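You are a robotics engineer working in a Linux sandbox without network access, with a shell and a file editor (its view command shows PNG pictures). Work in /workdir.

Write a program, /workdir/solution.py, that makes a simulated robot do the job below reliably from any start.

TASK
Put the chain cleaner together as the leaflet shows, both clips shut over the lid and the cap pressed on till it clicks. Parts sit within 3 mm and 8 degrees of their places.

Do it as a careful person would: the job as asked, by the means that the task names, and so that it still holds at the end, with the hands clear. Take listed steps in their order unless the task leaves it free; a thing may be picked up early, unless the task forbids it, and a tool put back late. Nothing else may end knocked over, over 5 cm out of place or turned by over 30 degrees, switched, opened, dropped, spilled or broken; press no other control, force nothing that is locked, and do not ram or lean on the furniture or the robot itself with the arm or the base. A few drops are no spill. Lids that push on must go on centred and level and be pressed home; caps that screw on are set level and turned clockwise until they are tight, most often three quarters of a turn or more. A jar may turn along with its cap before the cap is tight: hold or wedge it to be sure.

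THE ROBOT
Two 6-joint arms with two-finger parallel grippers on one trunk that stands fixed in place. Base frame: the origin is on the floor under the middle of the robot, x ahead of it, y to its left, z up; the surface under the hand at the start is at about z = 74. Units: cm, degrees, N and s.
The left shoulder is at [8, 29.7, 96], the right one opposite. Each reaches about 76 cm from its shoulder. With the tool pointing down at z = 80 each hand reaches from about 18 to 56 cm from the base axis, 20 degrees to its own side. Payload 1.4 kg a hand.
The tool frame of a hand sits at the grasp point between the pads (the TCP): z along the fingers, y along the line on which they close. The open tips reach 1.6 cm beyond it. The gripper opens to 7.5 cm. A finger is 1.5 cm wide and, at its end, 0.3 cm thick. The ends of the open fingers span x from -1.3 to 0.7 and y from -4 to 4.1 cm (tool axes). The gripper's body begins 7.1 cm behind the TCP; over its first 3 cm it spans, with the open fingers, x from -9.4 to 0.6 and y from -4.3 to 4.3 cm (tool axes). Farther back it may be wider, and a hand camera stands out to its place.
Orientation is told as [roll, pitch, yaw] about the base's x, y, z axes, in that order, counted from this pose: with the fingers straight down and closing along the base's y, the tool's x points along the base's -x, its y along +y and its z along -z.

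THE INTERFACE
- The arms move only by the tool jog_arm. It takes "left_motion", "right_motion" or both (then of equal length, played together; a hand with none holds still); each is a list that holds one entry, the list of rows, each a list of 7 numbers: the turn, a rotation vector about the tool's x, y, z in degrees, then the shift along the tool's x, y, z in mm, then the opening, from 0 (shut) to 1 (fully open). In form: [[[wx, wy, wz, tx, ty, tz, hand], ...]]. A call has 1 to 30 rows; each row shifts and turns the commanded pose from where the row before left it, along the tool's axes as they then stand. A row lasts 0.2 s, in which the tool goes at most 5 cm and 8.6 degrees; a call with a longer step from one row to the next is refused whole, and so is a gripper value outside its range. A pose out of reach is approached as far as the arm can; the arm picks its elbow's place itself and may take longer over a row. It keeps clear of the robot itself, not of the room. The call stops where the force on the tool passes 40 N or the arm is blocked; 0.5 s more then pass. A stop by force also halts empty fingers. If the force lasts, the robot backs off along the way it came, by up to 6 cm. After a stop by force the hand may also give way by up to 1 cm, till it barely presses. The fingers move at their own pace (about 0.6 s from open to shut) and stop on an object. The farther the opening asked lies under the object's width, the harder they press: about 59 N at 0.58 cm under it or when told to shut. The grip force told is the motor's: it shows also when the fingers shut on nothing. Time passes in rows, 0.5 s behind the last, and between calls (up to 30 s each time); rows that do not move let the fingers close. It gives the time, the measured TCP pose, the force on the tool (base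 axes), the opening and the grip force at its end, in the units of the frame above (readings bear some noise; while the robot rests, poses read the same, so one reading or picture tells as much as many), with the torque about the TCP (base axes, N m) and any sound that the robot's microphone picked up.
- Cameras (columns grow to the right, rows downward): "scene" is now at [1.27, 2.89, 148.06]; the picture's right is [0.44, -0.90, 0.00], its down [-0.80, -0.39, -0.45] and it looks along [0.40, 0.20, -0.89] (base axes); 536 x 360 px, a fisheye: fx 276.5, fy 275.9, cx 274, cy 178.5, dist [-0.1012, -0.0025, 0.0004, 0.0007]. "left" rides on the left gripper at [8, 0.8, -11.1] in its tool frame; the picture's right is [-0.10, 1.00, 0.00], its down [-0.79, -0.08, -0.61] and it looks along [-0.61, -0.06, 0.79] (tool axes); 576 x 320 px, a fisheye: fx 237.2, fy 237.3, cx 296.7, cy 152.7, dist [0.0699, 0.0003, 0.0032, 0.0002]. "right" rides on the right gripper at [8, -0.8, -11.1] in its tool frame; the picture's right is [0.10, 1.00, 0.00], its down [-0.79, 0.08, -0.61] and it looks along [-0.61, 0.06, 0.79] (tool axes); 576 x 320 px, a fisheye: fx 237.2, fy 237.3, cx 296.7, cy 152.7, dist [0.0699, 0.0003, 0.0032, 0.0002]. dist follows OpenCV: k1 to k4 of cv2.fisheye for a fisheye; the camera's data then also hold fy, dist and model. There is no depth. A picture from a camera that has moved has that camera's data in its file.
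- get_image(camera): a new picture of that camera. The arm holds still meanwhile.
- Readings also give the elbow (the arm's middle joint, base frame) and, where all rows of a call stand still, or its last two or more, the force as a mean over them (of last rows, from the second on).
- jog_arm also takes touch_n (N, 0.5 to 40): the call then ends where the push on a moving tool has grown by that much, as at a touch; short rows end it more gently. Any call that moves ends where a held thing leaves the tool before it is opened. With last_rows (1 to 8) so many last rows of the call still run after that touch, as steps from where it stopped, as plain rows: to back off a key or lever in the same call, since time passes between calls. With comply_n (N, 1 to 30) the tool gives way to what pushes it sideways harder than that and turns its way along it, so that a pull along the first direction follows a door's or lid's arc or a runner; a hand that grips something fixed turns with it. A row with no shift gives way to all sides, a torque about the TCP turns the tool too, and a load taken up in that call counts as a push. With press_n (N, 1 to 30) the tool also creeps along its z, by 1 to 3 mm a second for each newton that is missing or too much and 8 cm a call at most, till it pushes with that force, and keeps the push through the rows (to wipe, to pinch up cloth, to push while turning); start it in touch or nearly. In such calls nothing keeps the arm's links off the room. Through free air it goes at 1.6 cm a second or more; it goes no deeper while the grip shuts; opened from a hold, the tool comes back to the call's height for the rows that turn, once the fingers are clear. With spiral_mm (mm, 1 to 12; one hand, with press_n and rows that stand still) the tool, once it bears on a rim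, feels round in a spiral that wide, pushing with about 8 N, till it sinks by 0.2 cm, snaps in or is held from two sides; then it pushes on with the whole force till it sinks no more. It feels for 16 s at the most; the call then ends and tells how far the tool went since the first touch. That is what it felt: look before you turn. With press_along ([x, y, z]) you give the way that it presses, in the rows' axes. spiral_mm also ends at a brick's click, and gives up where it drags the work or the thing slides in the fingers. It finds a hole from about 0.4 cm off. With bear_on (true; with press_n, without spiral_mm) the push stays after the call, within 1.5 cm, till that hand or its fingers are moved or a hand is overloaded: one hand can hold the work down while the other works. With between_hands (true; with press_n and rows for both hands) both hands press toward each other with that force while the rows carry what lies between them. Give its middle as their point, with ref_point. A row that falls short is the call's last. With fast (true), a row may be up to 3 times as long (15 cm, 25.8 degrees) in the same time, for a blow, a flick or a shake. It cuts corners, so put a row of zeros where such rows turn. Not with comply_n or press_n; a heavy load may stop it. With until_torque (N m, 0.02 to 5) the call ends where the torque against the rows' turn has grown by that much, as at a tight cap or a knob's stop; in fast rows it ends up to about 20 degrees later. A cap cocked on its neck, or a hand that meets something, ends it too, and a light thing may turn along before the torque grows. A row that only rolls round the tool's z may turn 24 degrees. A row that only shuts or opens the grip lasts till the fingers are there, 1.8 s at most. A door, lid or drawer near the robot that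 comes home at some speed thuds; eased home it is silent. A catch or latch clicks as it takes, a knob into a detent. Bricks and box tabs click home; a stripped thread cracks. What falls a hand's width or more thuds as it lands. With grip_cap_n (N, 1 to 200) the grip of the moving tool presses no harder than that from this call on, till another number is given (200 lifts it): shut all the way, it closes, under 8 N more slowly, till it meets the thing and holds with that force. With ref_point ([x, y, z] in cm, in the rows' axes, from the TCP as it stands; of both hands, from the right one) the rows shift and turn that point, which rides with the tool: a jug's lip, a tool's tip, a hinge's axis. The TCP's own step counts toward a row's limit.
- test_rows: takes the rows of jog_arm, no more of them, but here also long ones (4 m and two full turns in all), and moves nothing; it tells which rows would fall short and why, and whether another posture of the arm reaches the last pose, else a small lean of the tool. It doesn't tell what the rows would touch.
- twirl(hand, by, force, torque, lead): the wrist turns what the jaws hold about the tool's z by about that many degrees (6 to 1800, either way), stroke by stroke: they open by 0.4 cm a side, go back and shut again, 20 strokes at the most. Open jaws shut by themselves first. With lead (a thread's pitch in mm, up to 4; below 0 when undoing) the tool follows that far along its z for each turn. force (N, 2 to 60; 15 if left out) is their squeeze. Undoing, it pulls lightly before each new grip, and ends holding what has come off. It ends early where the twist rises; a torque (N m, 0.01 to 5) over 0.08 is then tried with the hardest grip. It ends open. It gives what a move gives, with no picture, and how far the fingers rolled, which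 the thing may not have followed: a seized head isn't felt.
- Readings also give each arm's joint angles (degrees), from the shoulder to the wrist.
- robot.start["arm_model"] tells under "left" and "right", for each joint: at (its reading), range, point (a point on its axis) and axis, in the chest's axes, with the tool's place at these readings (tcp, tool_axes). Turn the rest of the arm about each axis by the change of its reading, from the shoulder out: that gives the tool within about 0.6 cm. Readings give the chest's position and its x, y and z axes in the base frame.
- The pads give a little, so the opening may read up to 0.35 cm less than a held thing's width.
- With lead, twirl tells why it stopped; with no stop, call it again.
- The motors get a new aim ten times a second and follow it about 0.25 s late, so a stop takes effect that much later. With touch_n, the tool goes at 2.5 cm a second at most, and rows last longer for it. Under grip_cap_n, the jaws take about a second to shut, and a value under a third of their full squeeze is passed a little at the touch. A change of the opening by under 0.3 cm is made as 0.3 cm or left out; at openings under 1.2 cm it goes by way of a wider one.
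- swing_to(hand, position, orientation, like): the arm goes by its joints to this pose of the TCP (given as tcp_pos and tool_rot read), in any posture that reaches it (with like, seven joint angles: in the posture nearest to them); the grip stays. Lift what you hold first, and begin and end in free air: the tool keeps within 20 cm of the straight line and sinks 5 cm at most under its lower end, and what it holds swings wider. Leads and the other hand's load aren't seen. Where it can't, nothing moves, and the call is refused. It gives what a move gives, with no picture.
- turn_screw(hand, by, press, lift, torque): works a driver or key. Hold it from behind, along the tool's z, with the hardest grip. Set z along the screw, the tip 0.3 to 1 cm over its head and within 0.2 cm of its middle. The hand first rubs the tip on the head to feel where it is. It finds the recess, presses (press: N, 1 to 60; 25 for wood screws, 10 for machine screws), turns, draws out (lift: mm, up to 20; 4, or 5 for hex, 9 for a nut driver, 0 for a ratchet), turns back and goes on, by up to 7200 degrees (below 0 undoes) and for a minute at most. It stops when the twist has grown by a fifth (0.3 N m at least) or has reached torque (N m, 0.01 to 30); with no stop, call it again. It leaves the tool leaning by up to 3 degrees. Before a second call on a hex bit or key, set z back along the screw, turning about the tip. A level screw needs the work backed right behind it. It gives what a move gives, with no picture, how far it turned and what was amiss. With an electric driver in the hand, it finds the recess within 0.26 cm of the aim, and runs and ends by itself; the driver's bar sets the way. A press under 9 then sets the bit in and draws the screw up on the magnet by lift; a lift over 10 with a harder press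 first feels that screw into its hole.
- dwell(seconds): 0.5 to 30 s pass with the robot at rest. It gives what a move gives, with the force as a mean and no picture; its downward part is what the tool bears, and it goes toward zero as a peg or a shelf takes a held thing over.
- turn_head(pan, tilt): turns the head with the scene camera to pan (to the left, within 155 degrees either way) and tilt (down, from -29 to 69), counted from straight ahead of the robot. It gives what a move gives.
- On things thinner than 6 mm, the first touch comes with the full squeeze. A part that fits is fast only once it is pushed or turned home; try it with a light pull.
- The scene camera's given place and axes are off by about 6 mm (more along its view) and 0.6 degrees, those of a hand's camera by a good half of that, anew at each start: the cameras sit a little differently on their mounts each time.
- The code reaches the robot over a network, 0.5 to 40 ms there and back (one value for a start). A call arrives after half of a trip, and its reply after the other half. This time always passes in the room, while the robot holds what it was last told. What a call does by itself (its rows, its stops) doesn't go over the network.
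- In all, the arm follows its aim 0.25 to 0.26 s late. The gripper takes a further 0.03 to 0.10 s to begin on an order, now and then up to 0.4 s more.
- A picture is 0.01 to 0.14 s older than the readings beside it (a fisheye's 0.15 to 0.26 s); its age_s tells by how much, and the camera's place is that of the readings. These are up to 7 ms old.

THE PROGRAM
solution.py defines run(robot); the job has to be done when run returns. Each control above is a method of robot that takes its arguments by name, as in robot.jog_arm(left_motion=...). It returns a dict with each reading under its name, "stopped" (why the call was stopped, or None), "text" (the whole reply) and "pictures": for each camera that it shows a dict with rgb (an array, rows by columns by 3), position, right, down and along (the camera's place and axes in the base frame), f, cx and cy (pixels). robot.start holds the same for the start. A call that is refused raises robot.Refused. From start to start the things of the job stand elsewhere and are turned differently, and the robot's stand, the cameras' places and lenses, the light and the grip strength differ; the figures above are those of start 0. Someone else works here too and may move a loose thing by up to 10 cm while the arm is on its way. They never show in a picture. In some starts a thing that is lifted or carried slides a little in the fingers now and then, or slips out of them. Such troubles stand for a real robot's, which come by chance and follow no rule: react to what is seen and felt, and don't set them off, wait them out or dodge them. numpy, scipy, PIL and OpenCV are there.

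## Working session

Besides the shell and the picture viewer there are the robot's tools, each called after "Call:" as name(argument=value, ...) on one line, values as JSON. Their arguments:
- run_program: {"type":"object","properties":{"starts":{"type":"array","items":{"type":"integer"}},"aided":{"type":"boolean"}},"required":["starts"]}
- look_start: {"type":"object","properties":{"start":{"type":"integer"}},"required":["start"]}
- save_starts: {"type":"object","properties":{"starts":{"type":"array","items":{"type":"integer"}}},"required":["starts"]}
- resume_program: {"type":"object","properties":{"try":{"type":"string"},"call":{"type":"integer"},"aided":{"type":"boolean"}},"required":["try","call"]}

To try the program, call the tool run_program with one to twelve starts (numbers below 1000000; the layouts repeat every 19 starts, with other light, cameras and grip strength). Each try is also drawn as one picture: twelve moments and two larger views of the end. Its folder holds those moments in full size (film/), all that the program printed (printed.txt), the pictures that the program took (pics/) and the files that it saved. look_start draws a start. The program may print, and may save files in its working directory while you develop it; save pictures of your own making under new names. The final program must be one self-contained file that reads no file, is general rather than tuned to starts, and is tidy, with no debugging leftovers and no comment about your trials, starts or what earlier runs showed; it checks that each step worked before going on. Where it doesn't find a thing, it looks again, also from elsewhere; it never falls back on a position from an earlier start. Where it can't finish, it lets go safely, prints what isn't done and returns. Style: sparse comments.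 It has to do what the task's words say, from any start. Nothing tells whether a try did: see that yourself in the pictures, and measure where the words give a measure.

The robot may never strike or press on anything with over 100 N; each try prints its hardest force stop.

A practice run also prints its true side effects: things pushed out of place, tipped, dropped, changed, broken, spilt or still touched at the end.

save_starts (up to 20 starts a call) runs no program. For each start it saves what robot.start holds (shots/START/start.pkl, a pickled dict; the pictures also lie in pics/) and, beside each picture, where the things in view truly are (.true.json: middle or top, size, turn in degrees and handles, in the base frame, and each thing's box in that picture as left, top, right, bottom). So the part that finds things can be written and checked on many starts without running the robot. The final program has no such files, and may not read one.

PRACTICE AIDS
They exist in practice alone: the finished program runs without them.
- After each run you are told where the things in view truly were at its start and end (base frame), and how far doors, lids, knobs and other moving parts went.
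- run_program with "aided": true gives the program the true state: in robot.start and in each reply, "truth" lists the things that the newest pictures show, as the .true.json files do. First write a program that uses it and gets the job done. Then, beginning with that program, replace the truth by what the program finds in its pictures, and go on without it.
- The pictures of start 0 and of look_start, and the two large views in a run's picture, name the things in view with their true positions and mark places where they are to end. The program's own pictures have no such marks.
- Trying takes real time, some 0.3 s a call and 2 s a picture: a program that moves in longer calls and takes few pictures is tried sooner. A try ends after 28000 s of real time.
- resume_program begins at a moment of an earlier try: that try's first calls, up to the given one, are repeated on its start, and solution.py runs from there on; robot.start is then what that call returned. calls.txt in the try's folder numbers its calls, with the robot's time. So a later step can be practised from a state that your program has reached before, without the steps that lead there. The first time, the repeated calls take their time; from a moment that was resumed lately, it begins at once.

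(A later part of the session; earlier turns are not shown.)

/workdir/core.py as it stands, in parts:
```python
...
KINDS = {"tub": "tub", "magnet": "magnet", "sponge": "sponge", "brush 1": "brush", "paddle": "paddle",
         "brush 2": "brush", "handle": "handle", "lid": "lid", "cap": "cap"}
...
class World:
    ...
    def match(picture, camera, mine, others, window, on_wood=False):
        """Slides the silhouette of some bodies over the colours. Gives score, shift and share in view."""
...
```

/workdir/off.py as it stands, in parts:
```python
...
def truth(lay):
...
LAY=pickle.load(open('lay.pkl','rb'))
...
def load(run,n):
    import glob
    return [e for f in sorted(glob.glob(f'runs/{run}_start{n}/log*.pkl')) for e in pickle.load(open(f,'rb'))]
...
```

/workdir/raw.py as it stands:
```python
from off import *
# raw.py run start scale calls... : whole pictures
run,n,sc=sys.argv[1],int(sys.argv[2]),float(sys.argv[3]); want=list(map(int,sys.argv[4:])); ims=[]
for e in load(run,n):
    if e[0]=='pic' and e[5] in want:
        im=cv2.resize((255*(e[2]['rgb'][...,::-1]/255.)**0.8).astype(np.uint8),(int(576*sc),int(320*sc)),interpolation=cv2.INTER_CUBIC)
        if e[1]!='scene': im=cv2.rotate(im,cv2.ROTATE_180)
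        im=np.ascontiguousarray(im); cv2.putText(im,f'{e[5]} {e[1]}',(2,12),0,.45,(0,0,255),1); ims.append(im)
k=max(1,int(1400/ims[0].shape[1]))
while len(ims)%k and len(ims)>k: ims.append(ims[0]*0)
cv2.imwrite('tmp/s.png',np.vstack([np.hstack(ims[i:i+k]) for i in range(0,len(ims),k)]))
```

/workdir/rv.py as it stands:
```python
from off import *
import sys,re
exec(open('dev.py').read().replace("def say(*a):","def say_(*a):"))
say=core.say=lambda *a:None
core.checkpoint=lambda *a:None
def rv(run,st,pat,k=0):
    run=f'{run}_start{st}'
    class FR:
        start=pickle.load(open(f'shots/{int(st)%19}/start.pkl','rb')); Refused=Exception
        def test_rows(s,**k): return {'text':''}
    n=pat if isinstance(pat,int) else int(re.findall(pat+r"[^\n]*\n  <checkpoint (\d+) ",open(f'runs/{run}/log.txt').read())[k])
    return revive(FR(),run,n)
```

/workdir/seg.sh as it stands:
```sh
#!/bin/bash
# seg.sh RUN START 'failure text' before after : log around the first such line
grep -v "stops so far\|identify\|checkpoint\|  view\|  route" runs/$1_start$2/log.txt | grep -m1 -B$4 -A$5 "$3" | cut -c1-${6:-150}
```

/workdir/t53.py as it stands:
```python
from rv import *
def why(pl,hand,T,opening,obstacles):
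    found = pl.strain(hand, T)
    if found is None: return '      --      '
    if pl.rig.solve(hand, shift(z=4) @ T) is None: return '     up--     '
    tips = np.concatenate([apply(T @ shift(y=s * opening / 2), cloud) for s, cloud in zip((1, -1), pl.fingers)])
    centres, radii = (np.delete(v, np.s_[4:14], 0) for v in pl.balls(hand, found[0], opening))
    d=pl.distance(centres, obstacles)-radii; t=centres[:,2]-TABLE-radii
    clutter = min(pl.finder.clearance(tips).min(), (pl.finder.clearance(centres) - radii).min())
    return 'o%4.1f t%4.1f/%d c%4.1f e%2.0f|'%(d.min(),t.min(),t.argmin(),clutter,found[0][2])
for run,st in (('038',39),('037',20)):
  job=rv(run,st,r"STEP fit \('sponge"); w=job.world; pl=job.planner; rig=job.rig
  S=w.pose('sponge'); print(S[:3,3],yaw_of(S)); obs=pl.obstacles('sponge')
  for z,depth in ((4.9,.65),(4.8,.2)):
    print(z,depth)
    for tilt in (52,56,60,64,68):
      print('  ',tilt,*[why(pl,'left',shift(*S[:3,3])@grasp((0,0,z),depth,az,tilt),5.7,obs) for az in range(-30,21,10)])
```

View /workdir/tmp/s.png

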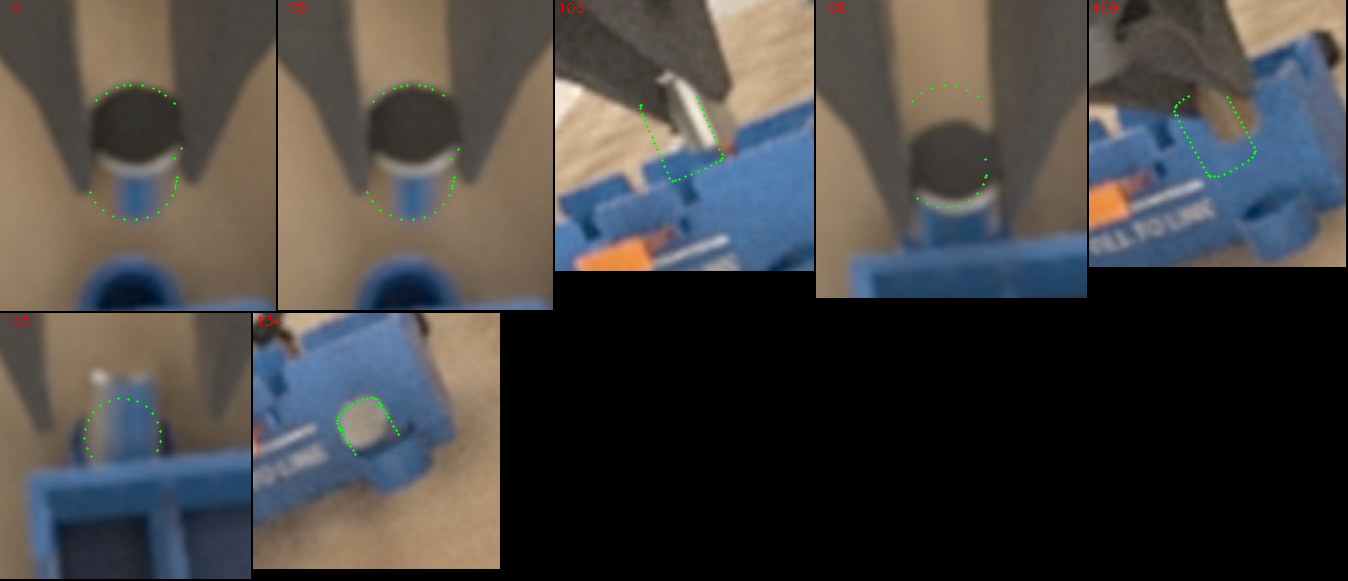

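```bash
cd /workdir && export OMP_NUM_THREADS=1 OPENBLAS_NUM_THREADS=1 && grep "\[177\]" runs/039_start43/log.txt | cut -c1-700; python3 - <<'EOF'
import pickle,glob,numpy as np
for f in sorted(glob.glob('/workdir/runs/039_start43/log0[0-2].pkl')):
    for e in pickle.load(open(f,'rb')):
        if e[0]=='pic' and e[5] in (175,183,188): print(e[5],[(t['name'][:12],t['centre'],t['yaw']) for t in e[4]][:6])
EOF
python3 raw.py 039 43 1 175 183; ./seg.sh 039 45 "FAILED" 8 30 220; grep "route\|view" runs/039_start45/log.txt | head -12 | cut -c1-200
```

```text
   [177] jog_arm stopped in row 3 (left hand): the force on the tool passed its limit at 40 N (the readings are from after the stop); the commanded pose is now the measured one stops so far: 1, the hardest at 40 N | stopped in row 3 (left hand): the force on the tool passed its limit at 40 N (the readings are from after the stop); the commanded pose is now the measured one
      [262] r sponge 0.74 tub 0.84 rel.err [-0.3 -1.2 -1. ] -0.3 true [-0.3 -0.3 10.5] y0 t1
    DOWN 1 0.95 0.69 [-6.8, 5.8, -1.0]
      MOVED sponge 0.79 
      [264] l sponge 0.94 tub 0.70 rel.err [ 1.9 -1.5 -2.8] -0.3 true [-0.3 -0.3  1.5] y0 t0
      [265] r tub 0.83 err [ 2.9 -9.8 -0. ] -1.0
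    DOWN 2 -0.15 -0.25 [-7.8, 6.2, -1.6]
    WEDGED 3.2
   [267] jog_arm stopped in row 1 (left hand): the held thing left the tool; the commanded pose is now the measured one stopped in row 1 (left hand): the held thing left the tool; the commanded pose is now the measured o
  FAILED the left arm stopped: stopped in row 1 (left hand): the held thing left the tool; the commanded pose is now the measured one
  FAILED the other arm is in the way
  FAILED the other arm is in the way
  FAILED the other arm is in the way
  FAILED the other arm is in the way
  FAILED the other arm is in the way
  FAILED the other arm is in the way
  FAILED the other arm is in the way
  FAILED the other arm is in the way
STEP withdraw () 0
  FAILED the other arm is in the way
  FAILED the other arm is in the way
  FAILED the other arm is in the way
Traceback (most recent call last):
  File "solution.py", line 2290, in run
    job.attempt(job.withdraw, tries=3)
    ~~~~~~~~~~~^^^^^^^^^^^^^^^^^^^^^^^
  File "solution.py", line 2169, in attempt
    self.recover(keep)
    ~~~~~~~~~~~~^^^^^^
  File "solution.py", line 2158, in recover
    if name and (self.misplaced() or (hand, name) != ("left", keep)):
                 ~~~~~~~~~~~~~~^^
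  File "solution.py", line 1831, in misplaced
    self.need("tub")
    ~~~~~~~~~^^^^^^^
  File "solution.py", line 1812, in need
    self.search(*lost)
    ~~~~~~~~~~~^^^^^^^
  File "solution.py", line 1790, in search
    visit([(name, self.things[name].last) for name in wanted if self.things[name].last is not None])
  File "<stdin>", line 4, in <module>
KeyError: 'yaw'
```

View /workdir/tmp/s.png

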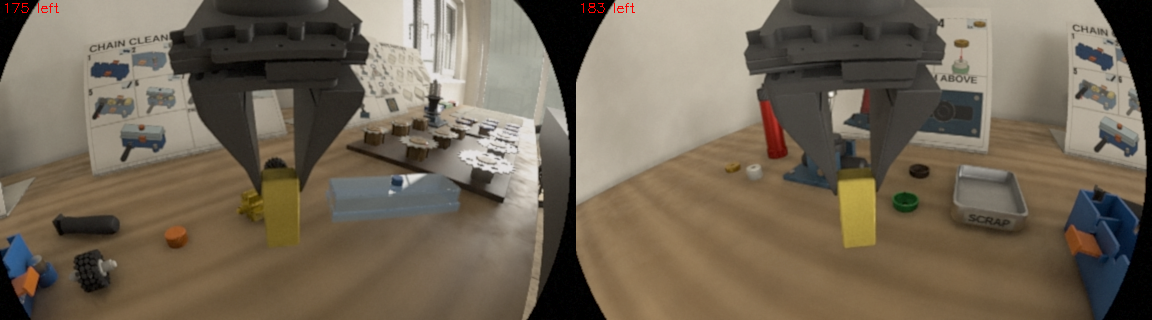

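```bash
cd /workdir && export OMP_NUM_THREADS=1 OPENBLAS_NUM_THREADS=1 && grep -v "stops so far" runs/039_start45/log.txt | awk '/STEP fit \(.magnet/ {c++} c>=1' | grep -v "identify\|\] [lr] \|MOVED\|HOP\|DOWN" | cut -c1-210 | head -50; tail -22 runs/039_start45/log.txt | grep -v "~~\|\^\^" | cut -c1-160
```

```text
STEP fit ('magnet',) 0
  <checkpoint 122 >
  move tub right 0.4 [35.9  4.9] -40
      route left -50 24 45.3
    took tub width 4.39 18.3
    set down -0.04 0.8
    took magnet width 1.46 43.8
  <checkpoint 163 insert>
      view (np.float64(6.19621445962815), array([  6. ,  31. , 102.9,  39.8,  62.1,   2.1]), array([  29.8, -284.3,   34.7,  -69.3,   12.8,   24.3]))
    IN? -5.7
    SEATED magnet [-0.5  0.1  0.9] 0.4 1.0
STEP fit ('sponge',) 0
  <checkpoint 197 >
  move sponge left 0.6 [44. 16.] -150
    took sponge width 1.33 9.4
    set down 0.02 0.3
    LOST brush 1
    took sponge width 2.35 10.6
  <checkpoint 230 insert>
      view (np.float64(5.479945249507331), array([ 40.1,  10.5, 136.9,   0.8,  70. , -61.7]), array([ 22.4, 431.2,  27. ,  32.4,  20.7, -16.4]))
    IN? -9.1
    WEDGED 3.2
   [267] jog_arm stopped in row 1 (left hand): the held thing left the tool; the commanded pose is now the measured one stopped in row 1 (left hand): the held thing left the tool; the commanded pose is now the 
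  FAILED the left arm stopped: stopped in row 1 (left hand): the held thing left the tool; the commanded pose is now the measured one
  <checkpoint 267 failed>
      route right -11.1 37 -8.1
  FAILED the other arm is in the way
  <checkpoint 279 failed>
      route right -12.2 36 -8.6
  FAILED the other arm is in the way
  <checkpoint 290 failed>
      route right -11.8 37 -8.8
  FAILED the other arm is in the way
  <checkpoint 300 failed>
      route right -11.7 46 -8.7
  FAILED the other arm is in the way
  <checkpoint 310 failed>
      route right -11.7 48 -8.7
  FAILED the other arm is in the way
  <checkpoint 320 failed>
      route right -11.9 40 -8.9
  FAILED the other arm is in the way
  <checkpoint 330 failed>
      route right -12.0 35 -9.0
  FAILED the other arm is in the way
  <checkpoint 340 failed>
      route right -11.1 37 -8.1
  FAILED the other arm is in the way
  <checkpoint 350 failed>
STEP withdraw () 0
    if name and (self.misplaced() or (hand, name) != ("left", keep)):
  File "solution.py", line 1831, in misplaced
    self.need("tub")
  File "solution.py", line 1812, in need
    self.search(*lost)
  File "solution.py", line 1790, in search
    visit([(name, self.things[name].last) for name in wanted if self.things[name].last is not None])
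  File "solution.py", line 1788, in visit
    self.inspect(np.r_[point[:2], TABLE + 1.5])
  File "solution.py", line 1775, in inspect
    self.travel(hand, q, None if self.held(hand) else OPEN)
  File "solution.py", line 1549, in travel
    raise Failed("the other arm is in the way")
<run_path>.Failed: the other arm is in the way

cpu 146 wall 879 calls 380
```

View /workdir/runs/039_start45/film.png

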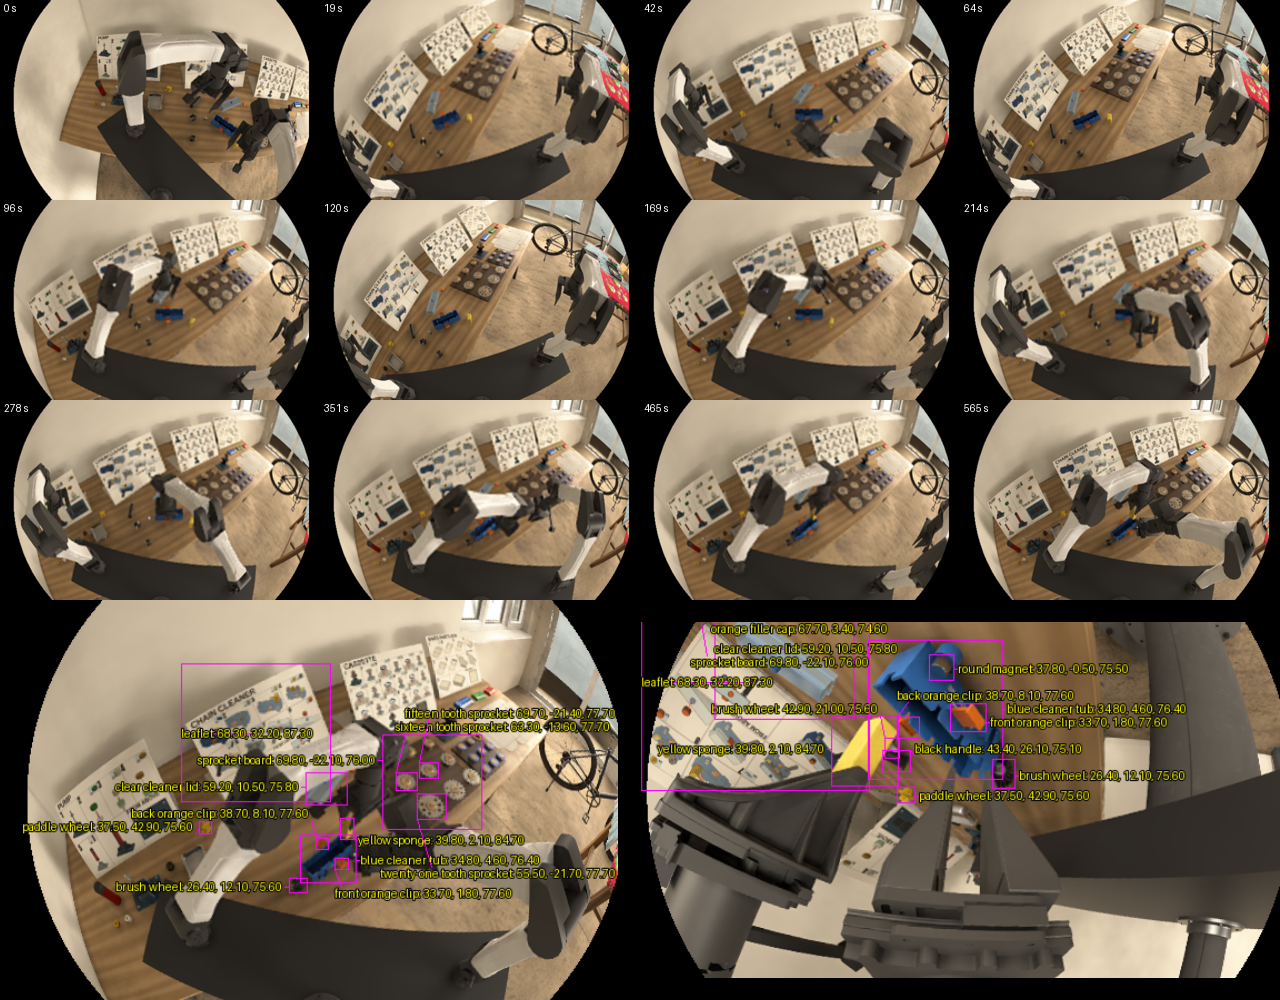

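```bash
cd /workdir && export OMP_NUM_THREADS=1 OPENBLAS_NUM_THREADS=1 && for r in 038 039; do for d in runs/${r}_start*; do echo -n "${d##*start}:$(grep -A1 -m1 "STEP fit" $d/log.txt | tail -1 | tr -dc 0-9) "; done; echo; done; awk '/STEP fit/ {exit} /identify/' runs/039_start45/log.txt | cut -c7-80 | tr '\n' ';'; echo; awk '/STEP fit/ {exit} /identify handle/' runs/038_start26/log.txt | cut -c7-80 | tr '\n' ';'; echo; ./seg.sh 039 48 "magnet jams" 42 0 | grep -v "  r " ; ./seg.sh 039 39 "out of reach" 3 12;  ./seg.sh 039 46 "FAILED" 5 16
```

```text
21:52 22:39 25:30 26:64 30:41 31:32 32:40 35:39 37:39 38:16 39:129 40:34 
39:71 40:34 41:37 42:32 43:30 44:33 45:122 46:32 47:90 48:46 49:34 50:37 
identify tub [44.   4.8] 100 0.83 1.78 ;identify tub [43.8  4.7] -83 0.74 1.22 ;identify magnet [27.5 10.3] 0 0.5 1.1 ;identify magnet [ 28.8 -12. ] 0 0.48 1.06 ;identify magnet [47.1 24.1] 0 0.48 0.98 ;identify sponge [40.5 -8.5] 68 0.7 1.47 ;identify handle [25.7 14.6] 27 0.56 0.97 ;identify handle [25.3 15.1] -148 0.53 0.91 ;identify lid [59.6  9.8] 162 0.66 1.52 ;identify magnet [40.6 15. ] 0 0.84 1.36 ;identify magnet [ 33.8 -14.5] 0 0.63 1.07 ;identify magnet [37.2 19.9] 0 0.42 1.08 ;identify brush 1 [46.8 25.8] 132 0.49 0.63 ;identify brush 1 [46.9 25.7] -2 0.47 0.64 ;identify brush 2 [46.8 25.8] 132 0.49 0.63 ;identify brush 2 [46.9 25.7] -2 0.47 0.64 ;identify handle [44.5 25.6] 95 0.9 1.77 ;identify handle [44.  25.6] -88 0.88 1.38 ;identify cap [68.1  1.9] 0 0.57 1.26 ;identify brush 1 [58.2 -5.4] 135 0.46 0.25 ;identify brush 2 [58.2 -5.4] 135 0.46 0.25 ;identify cap [68.2  1.7] 0 0.85 1.72 ;identify brush 1 [35.8 19.5] 80 0.75 1.44 ;identify paddle [39.1 42.2] 78 0.75 1.44 ;identify paddle [39.3 42.2] 132 0.71 1.24 ;identify brush 2 [86.3  0. ] 18 0.46 0.5 ;identify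 brush 2 [86.3 -0.1] 72 0.44 0.5 ;identify brush 2 [27.  11.8] 50 0.67 1.18 ;
identify handle [16.   5.4] -138 0.42 0.71 ;identify handle [44.  25.4] 95 0.82 1.49 ;identify handle [43.7 25.3] -83 0.78 1.22 ;identify handle [24.3 10.6] 90 0.5 0.8 ;identify handle [24.  10.7] -95 0.46 0.69 ;
      MOVED magnet 0.41 
      [146] r magnet 0.72 tub 0.85 rel.err [-0.5 -2.   1.1] -0.8 true [-0.9  0.7 12.5] y87 t1
      [155] l tub 0.84 err [11.5 -0.1 -0. ] 0.7
      [156] r magnet 0.87 tub 0.87 rel.err [-0.6  0.3 -0.1] -0.7 true [ 2.6 -0.1 12.5] y82 t1
    HOP magnet 0 7 [0. 0. 0.] [-0.4 -0.1 -5.8] -0.4
    HOP magnet 1 7 [0.2 0.1 0. ] [ 0.1  0.6 -4.1] -0.2
      [175] l magnet 0.77 tub 0.87 rel.err [ 0.2 -0.6 -0.3] 0.2 true [ 2.8  0.2 12.5] y82 t3
      [176] r magnet 0.83 tub 0.89 rel.err [ 0.1 -0.8 -0.4] 0.3 true [ 2.8  0.2 12.5] y82 t3
    HOP magnet 2 1 [ 0.2 -0.2  0. ] [-0.  -0.4 -2.3] -0.3
    HOP magnet 3 3 [0.6 0.  0. ] [ 0.5  0.1 -2.8] -0.3
      [185] l tub 0.84 err [11.1 -0.6 -0. ] -0.4
      [186] r magnet 0.77 tub 0.89 rel.err [-0.2 -0.6 -0.6] 0.5 true [ 1.6  0.8 11.5] y84 t4
    HOP magnet 4 7 [-0.7  0.2  0. ] [-0.4  0.1  1.3] -0.7
    HOP magnet 5 1 [-0.8  0.   0. ] [-0.4  0.4  1.8] -0.3
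      [200] l magnet 0.77 tub 0.85 rel.err [ 0.1 -0.7 -1. ] 0.4 true [-0.3  0.1 11.5] y89 t4
      MOVED magnet 0.45 
      [201] r magnet 0.62 tub 0.91 rel.err [ 0.1 -1.3 -3.1] 0.4 true [-0.3  0.1 11.5] y89 t4
    HOP magnet 6 3 [-0.1 -0.9  0. ] [-1.6 -0.8  3.2] -2.3
      [206] l tub 0.87 err [10.5 -0.4 -0. ] -0.4
      [207] r magnet 0.68 tub 0.89 rel.err [-0.1 -1.  -2.2] 0.4 true [-1.3 -0.2 10.5] y-90 t4
    IN? -2.1
    DOWN 0 0.84 2.8 [-2.1, 2.3, 1.9]
      [209] l tub 0.88 err [11.1  0.5 -0. ] -0.2
      [210] r magnet 0.75 tub 0.87 rel.err [ 0.2 -1.  -2.4] 0.2 true [-1.3 -0.2 10.5] y87 t4
    DOWN 1 0.81 2.78 [0.3, -2.2, 5.8]
      [212] l tub 0.87 err [11.3  0.3 -0. ] -0.3
      [213] r magnet 0.70 tub 0.90 rel.err [ 0.3 -0.9 -2.3] 0.3 true [-1.3 -0.2 10.5] y87 t4
    DOWN 2 0.82 2.77 [0.7, -3.9, 4.3]
      [215] l tub 0.87 err [11.2  0.2 -0. ] -0.3
      [216] r magnet 0.80 tub 0.89 rel.err [-0.5 -1.  -2.3] 0.3 true [-0.3  0.1 10.5] y87 t4
    DOWN 3 0.82 2.75 [-0.1, -1.6, 5.0]
      [218] l tub 0.87 err [11. -0. -0.] -0.3
      [219] r magnet 0.60 tub 0.90 rel.err [-0.4 -0.9 -2.4] 0.4 true [-0.3  0.1 10.5] y87 t4
    DOWN 4 0.81 2.74 [1.4, -3.3, 5.0]
      [221] l tub 0.84 err [10.9 -0.2  0. ] -0.4
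      [222] r magnet 0.75 tub 0.91 rel.err [-0.3 -0.7 -2.2] 0.4 true [-0.3  0.1 10.5] y86 t4
    DOWN 5 0.82 2.75 [2.2, -4.3, 4.1]
      [224] l tub 0.85 err [11.2  0.   0. ] -0.4
      [225] r magnet 0.71 tub 0.91 rel.err [-0.2 -0.5 -2.1] 0.4 true [-0.3  0.1 10.5] y86 t4
    DOWN 6 0.84 2.75 [0.1, -2.2, 3.7]
      [227] l tub 0.85 err [11.1 -0.1  0. ] -0.4
      [228] r magnet 0.80 tub 0.90 rel.err [-0.2 -0.4 -2. ] 0.5 true [-0.3  0.1 10.5] y87 t4
  FAILED the magnet jams
    SEATED magnet [ 0.6 -0.1 -1.6] 0.5 1.2
STEP fit ('sponge',) 0
    LOST sponge
  FAILED the sponge is out of reach
STEP fit ('sponge',) 1
      MOVED lid 0.41 
      [153] l lid 0.71 err [ 6.1 -3.4  0.5] -0.1
      MOVED lid 0.47 
      [182] l lid 0.83 cap 0.91 err [ 6.2 -2.7  0.5] -0.1
      [184] l lid 0.73 err [ 6.1 -2.6  0.4] -0.0
      [206] l lid 0.57 err [ 5.4 -2.5  0.4] 0.1
      [208] l lid 0.91 cap 0.85 err [ 5.6 -1.7  0.5] 0.1
  move sponge left 9.6 [31.5 -4. ] 150
      [210] l sponge 0.85 err [9.5 1.4 0. ] -1.5
      [212] l sponge 0.80 err [7.5 1.7 0. ] 0.3
      [216] l sponge 0.88 err [7.1 1.9 0. ] 0.6
      [400] l lid 0.81 tub 0.90 err [13.7 -7.8  0.5] -1.0
      [402] l lid 0.95 tub 0.94 err [13.7 -7.7  0.5] -1.0
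    took lid width 4.38 17.7
      [406] l lid 0.95 err [13.5 -8.3 -0.5] -0.9
   [407] jog_arm stopped in row 8 (left hand): the held thing left the tool; the commanded pose is now the measured one stopped in row 8 (left hand): 
  FAILED the left arm stopped: stopped in row 8 (left hand): the held thing left the tool; the commanded pose is now the measured one
    LOST lid
STEP fit ('lid',) 1
      [413] l tub 0.80 err [ 7.8 -6.8 -0.2] -1.5
      [427] l
      [429] l lid 0.75 tub 0.77 err [13.1 -7.9  0.5] -1.8
      [431] l lid 0.87 tub 0.90 err [13.3 -8.1  0.5] -1.8
      [433] l lid 0.96 tub 0.94 err [13.3 -8.1  0.5] -1.8
    took lid width 4.38 17.6
      [435] l lid 0.91 err [13.6 -8.2 -0.3] -1.8
      [437] l lid 0.93 err [13.5 -8.5  0.4] -1.8
      [439] l lid 0.90 tub 0.80 rel.err [ 0.  -0.8  1.8] -0.2 true [35.3 -3.1 42. ] y0 t2
      [443] l lid 0.90 tub 0.80 rel.err [ 0.  -0.8  1.4] -0.2 true [35.3 -3.1 42. ] y0 t2
      [444] r lid 0.79 tub 0.89 rel.err [ 0.3 -0.8 -0.2] -0.2 true [35.3 -3.1 42. ] y0 t2
      [446] l lid 0.91 tub 0.76 rel.err [ 0.6 -1.3  0. ] -0.0 true [35.3  0.1 21. ] y0 t1
      [447] r lid 0.70 tub 0.87 rel.err [ 0.8 -1.3 -0.2] -0.1 true [35.3  0.1 21. ] y0 t1
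      [449] r lid 0.92 tub 0.89 rel.err [ 1.6 -1.4  0.9] -2.0 true [-10.7  10.7  23. ] y1 t18
```

```bash
cd /workdir && export OMP_NUM_THREADS=1 OPENBLAS_NUM_THREADS=1 && cat > t55.py <<'EOF'
from off import *
import glob,re,collections
T_=collections.defaultdict(list);F_=collections.defaultdict(list)
for f in glob.glob('runs/03[5-9]_start*/log.txt')+glob.glob('runs/04*_start*/log.txt'):
    st=int(f.split('start')[1].split('/')[0]); tr=truth(LAY[st%19]); prev=None
    for l in open(f):
        if l.startswith('STEP fit'): break
        m=re.match(r'\s+identify (\D+?|brush \d) \[\s*(\S+)\s+(\S+)\s*\] (\S+) (\S+) (\S+)',l)
        if not m: continue
        k=KINDS[m[1]]; p=np.array([float(m[2]),float(m[3])]); q=float(m[6])
        ok=any(np.linalg.norm(T[:2,3]-p)<3.5 for n,T in tr.items() if KINDS[n]==k)
        if ok and prev==(m[1],True): T_[k][-1]=max(T_[k][-1],q)
        else: (T_ if ok else F_)[k].append(q)
        prev=(m[1],ok)
for k in T_: print(k,len(T_[k]),'true low',sorted(T_[k])[:14],'| false high',sorted(F_[k])[::-1][:8])
EOF
python3 t55.py; sed -i "s/(('038',39),('037',20))/(('039',39),)/; s/((4.9,.65),(4.8,.2))/((4.9,.65),)/; s/range(-30,21,10)/range(0,26,5)/" t53.py; python3 t53.py
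```

```text
tub 47 true low [1.18, 1.24, 1.25, 1.28, 1.31, 1.31, 1.43, 1.45, 1.46, 1.47, 1.49, 1.53, 1.53, 1.53] | false high [0.95, 0.63]
magnet 45 true low [0.35, 0.93, 1.23, 1.26, 1.31, 1.36, 1.36, 1.4, 1.4, 1.4, 1.43, 1.44, 1.51, 1.52] | false high [1.42, 1.42, 1.32, 1.32, 1.31, 1.29, 1.29, 1.28]
paddle 51 true low [0.6, 0.82, 1.0, 1.01, 1.05, 1.06, 1.12, 1.15, 1.18, 1.18, 1.2, 1.21, 1.24, 1.25] | false high [1.71, 1.53, 1.38, 1.34, 1.19, 1.15, 1.14, 1.12]
lid 43 true low [1.2, 1.34, 1.39, 1.41, 1.44, 1.45, 1.51, 1.52, 1.52, 1.54, 1.55, 1.55, 1.56, 1.57] | false high [0.57]
brush 86 true low [1.15, 1.15, 1.18, 1.19, 1.26, 1.31, 1.33, 1.33, 1.37, 1.4, 1.44, 1.49, 1.49, 1.49] | false high [1.72, 1.7, 1.64, 1.51, 1.39, 1.16, 1.13, 1.08]
handle 53 true low [0.98, 1.02, 1.15, 1.18, 1.2, 1.21, 1.25, 1.26, 1.29, 1.36, 1.37, 1.39, 1.42, 1.44] | false high [1.29, 1.25, 1.2, 1.2, 1.13, 1.1, 1.09, 1.01]
sponge 46 true low [0.91, 1.01, 1.13, 1.14, 1.28, 1.3, 1.4, 1.41, 1.41, 1.43, 1.44, 1.45, 1.46, 1.47] | false high [1.91, 1.46, 1.4, 1.33, 1.26, 1.24, 1.2, 1.06]
cap 31 true low [1.4, 1.42, 1.47, 1.51, 1.55, 1.57, 1.6, 1.63, 1.65, 1.66, 1.71, 1.71, 1.72, 1.72] | false high [1.81, 1.8, 1.8, 1.79, 1.78, 1.72, 1.71, 1.57]Traceback (most recent call last):
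  File "/workdir/t53.py", line 13, in <module>
    S=w.pose('sponge'); print(S[:3,3],yaw_of(S)); obs=pl.obstacles('sponge')
  File "/workdir/core.py", line 544, in pose
    return self.frame(name)[0]
           ~~~~~~~~~~^^^^^^
  File "/workdir/core.py", line 528, in frame
    raise Moved(f"the {name} is not where it was")
core.Moved: the sponge is not where it was
```

```bash
cd /workdir && wc -l src/* && cat build.sh && cat ed.py && cat src/k_hands.py
```

```text
    99 src/a_base.py
    77 src/b_shapes.py
    62 src/c_models.py
   131 src/d_picture.py
    74 src/e_kin.py
   334 src/g_world.py
   178 src/h_rig.py
   159 src/i_find.py
   331 src/j_plan.py
   254 src/k_hands.py
   497 src/m_job.py
    11 src/z_run.py
  2207 total
#!/bin/bash
cd /workdir; cat src/[a-y]_*.py > core.py
if [ "$1" = final ]; then cat core.py src/z_run.py | grep -v '#D$' > solution.py; else cat core.py dev.py ${1:-exp.py} > solution.py; fi
python3 -m py_compile solution.py
def sub(p,*pairs):
    p='/workdir/src/'+p if '/' not in p else p; s=open(p).read()
    for a,b in zip(pairs[::2],pairs[1::2]):
        assert s.count(a)==1,(p,a,s.count(a)); s=s.replace(a,b)
    open(p,'w').write(s)


# ---------------------------------------------------------------- handling things

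SQUEEZE = {"sponge": 12, "cap": 18, "handle": 55, "magnet": 45}
NUDGED = spread(0.25, 0.25, 0.005, 0.05, 0.05, 2)
GRIPPED = spread(0.08, 0.015, 0.08, 0.6, 1.5, 0.6)
SLID = spread(0.12, 0, 0.12, 0, 2.5, 0)
SWUNG = spread(0.08, 0, 0.08, 0, 6, 0)
SUBSETS = [[j for j in range(6) if n >> j & 1] for n in range(1, 64)]


class Hands:
    def __init__(self, robot):
        self.rig = Rig(robot)
        self.world, self.things = self.rig.world, self.rig.world.things
        self.finder = Finder(self.world)
        self.planner = Planner(self.rig, self.finder)

    def held(self, hand):
        return next((name for name, thing in self.things.items() if thing.parent == hand), None)

    def unsettle(self, name, scale=1.0):
        """Allows for a thing having moved, in the ways that it can."""
        thing = self.things[name]
        if thing.parent in HANDS:
            self.world.loosen(name, scale * (SWUNG if name == "handle" else SLID), thing.pads)
        elif thing.parent is None:
            self.world.loosen(name, scale * NUDGED, pose(thing.T[:3, :3].T))
        else:
            self.world.loosen(name, scale * spread(0.1, 0.1, 0.12, 2, 2, 2))

    def unsettle_arm(self, hand):
        self.world.fade(("play", hand), np.ones(6), 2 * PLAY)

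    def reshape(self, picture, names):
        """The sponge is as narrow as the grip makes it; the paddle shows its blades from the side."""
        world, sponge, paddle = self.world, self.things["sponge"], self.things["paddle"]
        sponge.shape(MODELS["sponge"])
        if sponge.parent in HANDS:
            across = "y" if abs(sponge.T[1, 1]) > 0.7 else "x"
            sponge.shape(sponge_model(**{across: min(1.76, self.rig.arms[sponge.parent].width / 2 + 0.02)}))
        if "paddle" in names:
            T, camera, blades = world.pose("paddle"), world.camera(picture)[0], MODELS["blades"][0]
            if abs(unit(apply(inv(T), camera[:3, 3]))[1]) > 0.6:
                others = [b for b in world.bodies() if b[0] != "paddle"]
                phase = max(range(0, 36, 3), key=lambda a: world.match(picture, camera, [(None, blades, T @ turn(y=a), None)], others, 3)[0])
                paddle.solids = [(blades, turn(y=phase))]

    def swing_of(self, picture, name):
        """The pose, swung about the pads, in which a held thing fits the picture best."""
        world, thing = self.world, self.things[name]
        hand, camera, others = world.pose(thing.parent), world.camera(picture)[0], [b for b in world.bodies() if b[0] != name]
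        return max((thing.T @ thing.pads @ turn(y=a) @ inv(thing.pads) for a in range(-56, 57, 7)),
                   key=lambda T: world.match(picture, camera, [(None, thing.solids[0][0], hand @ T, None)], others, 3)[0])

    def see(self, hand, *names):
        """Takes a picture and updates the things from it. Tells for each whether it was there (None: out of view)."""
        world, names = self.world, [name for name in names if self.things[name].T is not None]
        self.picture = picture = self.rig.look(hand)
        self.reshape(picture, names)
        x, P, share = world.fit(picture, [hand] + names)
        for name in names:
            thing = self.things[name]
            own = thing.parent == hand
            limits = [0.55 if not own else 0.45 if name == "magnet" else 0.9] + [0.68] * (own and name in ("sponge", "handle"))
            for far, limit in enumerate(limits):
                if share[name] is not None and share[name] < limit and (own or world.bare_share(picture, name) > 0.25):
                    before = world.P.copy(), thing.T
                    if far:
                        thing.T = self.swing_of(picture, name)
                    self.unsettle(name, 3)
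                    if not own:
                        self.unsettle_arm(hand)
                    again = world.fit(picture, [hand] + names)
                    if (again[2][name] or 0) > max(share[name] + 0.1, 0.48):
                        say("      MOVED", name, round(share[name], 2), "FAR" * far)  #D
                        x, P, share = again
                    else:
                        world.P, thing.T = before
        there = {name: None if share[name] is None else bool(share[name] > 0.28) for name in names}
        if False in there.values():
            x, P, _ = world.fit(picture, [hand] + [name for name in names if there[name]])
        world.accept(x, P)
        report(self, hand, share)  #D
        self.things["paddle"].shape(MODELS["paddle"])
        return there

    def in_view(self, name):
        T = inv(self.world.camera(self.picture)[0]) @ self.world.pose(name)
        return self.picture.shows(self.picture.project(apply(T, self.things[name].cloud())), 8).all()

    def travel(self, hand, goal, opening=None):
        """Goes to joint angles or a pose by a clear way; an idle other arm makes room."""
        q = goal if goal.ndim == 1 else self.rig.solve(hand, goal, -7)
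        if q is None:
            raise Failed(f"the {hand} hand cannot reach there")
        idle = self.held(other(hand)) is None and np.abs(self.rig.joints(other(hand)) - PARK).max() > 5
        path, apart, hindrance = self.planner.route(hand, q, opening, 0.1 if idle else 1)
        if apart < APART and idle:
            self.park(other(hand))
            path, _, hindrance = self.planner.route(hand, q, opening, 1)
        if hindrance == "arm":
            raise Failed("the other arm is in the way")
        self.rig.follow(hand, path, opening)

    def park(self, hand):
        if np.abs(self.rig.joints(hand) - PARK).max() > 5:
            self.rig.follow(hand, self.planner.route(hand, PARK, None, 1)[0])

    def separate(self):
        """Draws the arms apart where they have come too near each other."""
        rig, planner = self.rig, self.planner
        for hand in sorted(HANDS, key=lambda h: -self.world.pose(h)[2, 3]):
            partner, ways = planner.claim(other(hand)), []
            if planner.apart(planner.claim(hand), partner) > APART:
                return
            for x, y in np.mgrid[-4:5:4, -4:5:4].reshape(2, -1).T:
                q = rig.solve(hand, shift(x, y, 3) @ self.world.pose(hand))
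                if q is not None and rig.hindrance(hand, rig.joint_path(hand, [q]), rig.arms[hand].width) is None:
                    room = planner.room(*planner.balls(hand, q, rig.arms[hand].width), planner.obstacles(hand))
                    ways.append((planner.apart(planner.claim(hand, q), partner) + 3 * min(0, room), q))
            if ways and (self.world.pose(hand)[2, 3] > TABLE + 9 or self.held(hand) is None):
                rig.follow(hand, rig.joint_path(hand, [max(ways, key=lambda w: w[0])[1]]))

    def lift(self, hand, height):
        """Raises the hand, drawing it in where it is at the end of its reach."""
        T = self.world.pose(hand)
        inward = unit(self.rig.arms[hand].kin.foot - T[:2, 3])
        goals = [shift(*inward * d, height) @ T for d in (0, 0.5, 1.5, 3, -2)]
        self.rig.line(hand, [next((G for G in goals if self.rig.solve(hand, G) is not None), goals[0])])

    def miss(self, hand, local, goal, tolerance, arc):
        """Error of a frame on the tool from its goal and what each joint does to it, both in tolerances.
        With arc, it is the error that would remain after the shoulder alone has set the height."""
        T, axes = self.world.pose(hand) @ local, np.kron(np.eye(2), goal[:3, :3].T)
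        error = axes @ np.r_[goal[:3, 3] - T[:3, 3], rotvec(goal[:3, :3] @ T[:3, :3].T)]
        J = axes @ self.rig.arms[hand].kin.jacobian(self.rig.joints(hand), apply(inv(self.world.base(hand)[0]), T[:3, 3]))
        M = np.eye(6)
        M[:2, 2] = -arc * J[:2, 1] / J[2, 1]
        return M @ error / tolerance, M @ J / tolerance[:, None]

    def steer(self, hand, local, goal, tolerance, arc=False, tries=8):
        """Joints stop with some scatter, so few are moved at a time, again and again till the error is small."""
        for n in range(tries):
            error, J = self.miss(hand, local, goal, tolerance, arc)
            self.steered = n  #D
            if np.abs(error).max() < 1:
                break
            best = (-np.inf, None)
            for joints in SUBSETS:
                A, step = J[:, joints], np.zeros(6)
                step[joints] = np.linalg.solve(A.T @ A + 0.05 * np.eye(len(joints)), A.T @ error)
                rest, scatter = np.abs(error - J @ step), np.sqrt((A * A).sum(1) * 0.16 ** 2 + 0.02)
                chance = np.log(special.ndtr((1 - rest) / scatter) - special.ndtr((-1 - rest) / scatter) + 1e-12).sum()
                best = max(best, (chance - 0.1 * rest @ rest, step), key=lambda t: t[0])
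            self.rig.follow(hand, [self.rig.joints(hand) + best[1] / max(1, np.abs(best[1]).max() / 2.5)], least=0.02)
        return np.abs(self.miss(hand, local, goal, tolerance, arc)[0])

    def confirm(self, hand, name, anew=False):
        """Makes sure that a loose thing still lies where it was."""
        before = self.world.pose(name)
        near = [n for n, t in self.things.items() if n != name and t.T is not None and t.parent is None
                and np.linalg.norm(t.T[:2, 3] - before[:2, 3]) < (24 if n == "tub" else 12)]
        for n in near + [name]:
            self.unsettle(n, 0.1)
        for n, there in self.see(hand, name, *near).items():
            if there is False and (n == name or self.in_view(n)) and not self.finder.identify(self.picture, n):
                self.lose(n)
        if anew:
            self.finder.identify(self.picture, name)
        moved = inv(before) @ self.world.pose(name)
        if np.linalg.norm(moved[:3, 3]) > 2 or moved[2, 2] < 0.9 or PERIOD.get(self.things[name].kind, 1) and moved[0, 0] < 0.94:
            raise Moved(f"the {name} has moved")

    def lose(self, name):
        thing = self.things[name]
        say("    LOST", name)  #D
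        if thing.T is not None:
            thing.last = self.world.pose(name)[:3, 3]
        thing.T = thing.parent = None
        thing.rests[1:] = FALLEN.get(thing.kind, [])

    def take(self, name, pick):
        hand, rig, world, thing = pick.hand, self.rig, self.world, self.things[name]

        def goal(up=0.0):
            return shift(z=up) @ world.pose(name) @ pick.symmetry @ pick.grip

        self.park(other(hand))
        self.travel(hand, goal(4), pick.opening)
        self.confirm(hand, name, anew=name == "handle" and thing.parent is None)
        rig.line(hand, [goal(1.8)])
        self.confirm(hand, name)
        self.steer(hand, np.eye(4), goal(1.8), spread(0.25, 0.2, 0.4, 2.5, 3, 3), tries=3)
        rig.line(hand, [goal()])
        self.confirm(hand, name)
        self.steer(hand, shift(z=1.1), goal() @ shift(z=1.1), spread(0.13, 0.12, 0.11, 1.2, 2, 2), tries=6)
        rig.grip(hand, 0, SQUEEZE.get(thing.kind, 22))
        width = rig.arms[hand].width
        say("    took", name, "width", width, rig.reply[hand + "_grasp_force"])  #D
        skew = wrap(yaw_of(pick.grip) - 90, 180)
        if name == "sponge" and 3 < abs(skew) < 70 and 0.8 < width < 1.8:  # it has turned its narrow way between the pads
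            pick = Pick(0, hand, pick.symmetry @ turn(z=skew), turn(z=-skew) @ pick.grip, 2.0)
        if not -(2.2 if name == "sponge" else 0.55) < width - pick.width < 0.35:
            rig.grip(hand, pick.opening)
            self.unsettle(name, 2)
            raise Failed(f"the {name} is not in the fingers")
        world.hand_over(name, hand, pick.symmetry)
        thing.pads, thing.width = pick.grip @ shift(z=1.1), pick.width
        pads = thing.T @ thing.pads
        squared = pose(rot(np.cross(pads[:3, 1], (0, 1, 0))) @ pads[:3, :3], pads[:3, 3] * (1, 0, 1))
        world.put(name, hand, squared @ inv(thing.pads), np.zeros(6))
        world.loosen(name, GRIPPED, thing.pads)
        self.see(hand, name)
        self.lift(hand, 3)
        self.check_grip(hand, name)

    def let_go(self, hand, name, gap):
        """Opens the fingers till they are clear of a thing by the gap."""
        opening = min(OPEN, self.things[name].width + 2 * gap)
        for _ in range(4):
            self.rig.grip(hand, opening)
            if self.rig.arms[hand].width > opening - 0.25:
                return
            say("    WEDGED", self.rig.arms[hand].width)  #D
            self.rig.grip(hand, self.rig.arms[hand].width - 0.35)
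            with suppress(Stopped):
                self.lift(hand, 0.3)

    def check_grip(self, hand, name, *others):
        self.unsettle(name, 0.07)
        there = self.see(hand, name, *others)
        if self.rig.arms[hand].width < 0.6:
            raise Failed(f"the {name} has slipped")
        return there

    def put_down(self, hand, name, goal):
        rig, world, thing = self.rig, self.world, self.things[name]
        self.park(other(hand))
        self.travel(hand, shift(z=3) @ goal @ inv(thing.T))
        self.check_grip(hand, name)
        rig.line(hand, [shift(z=0.7) @ goal @ inv(thing.T)])
        self.steer(hand, thing.T, shift(z=0.5) @ goal, spread(0.4, 0.4, 0.3, 1.5, 1.5, 3), tries=4)
        rig.line(hand, [shift(z=TABLE - 0.12 - apply(world.pose(name), thing.cloud())[:, 2].min()) @ world.pose(hand)], free=False)
        T = world.pose(name)
        say("    set down", round(apply(T, thing.cloud())[:, 2].min() - TABLE, 2), round(tilt_of(T), 1))  #D
        if apply(T, thing.cloud())[:, 2].min() > TABLE + 0.7:
            self.finder.block(apply(T, thing.cloud()))
            raise Failed(f"something lies under the {name}")
        self.let_go(hand, name, 0.75)
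        world.put(name, None, thing.on_table(*T[:2, 3], yaw_of(T)), 2 * NUDGED)
        self.lift(hand, 4)
        self.confirm(hand, name)
```

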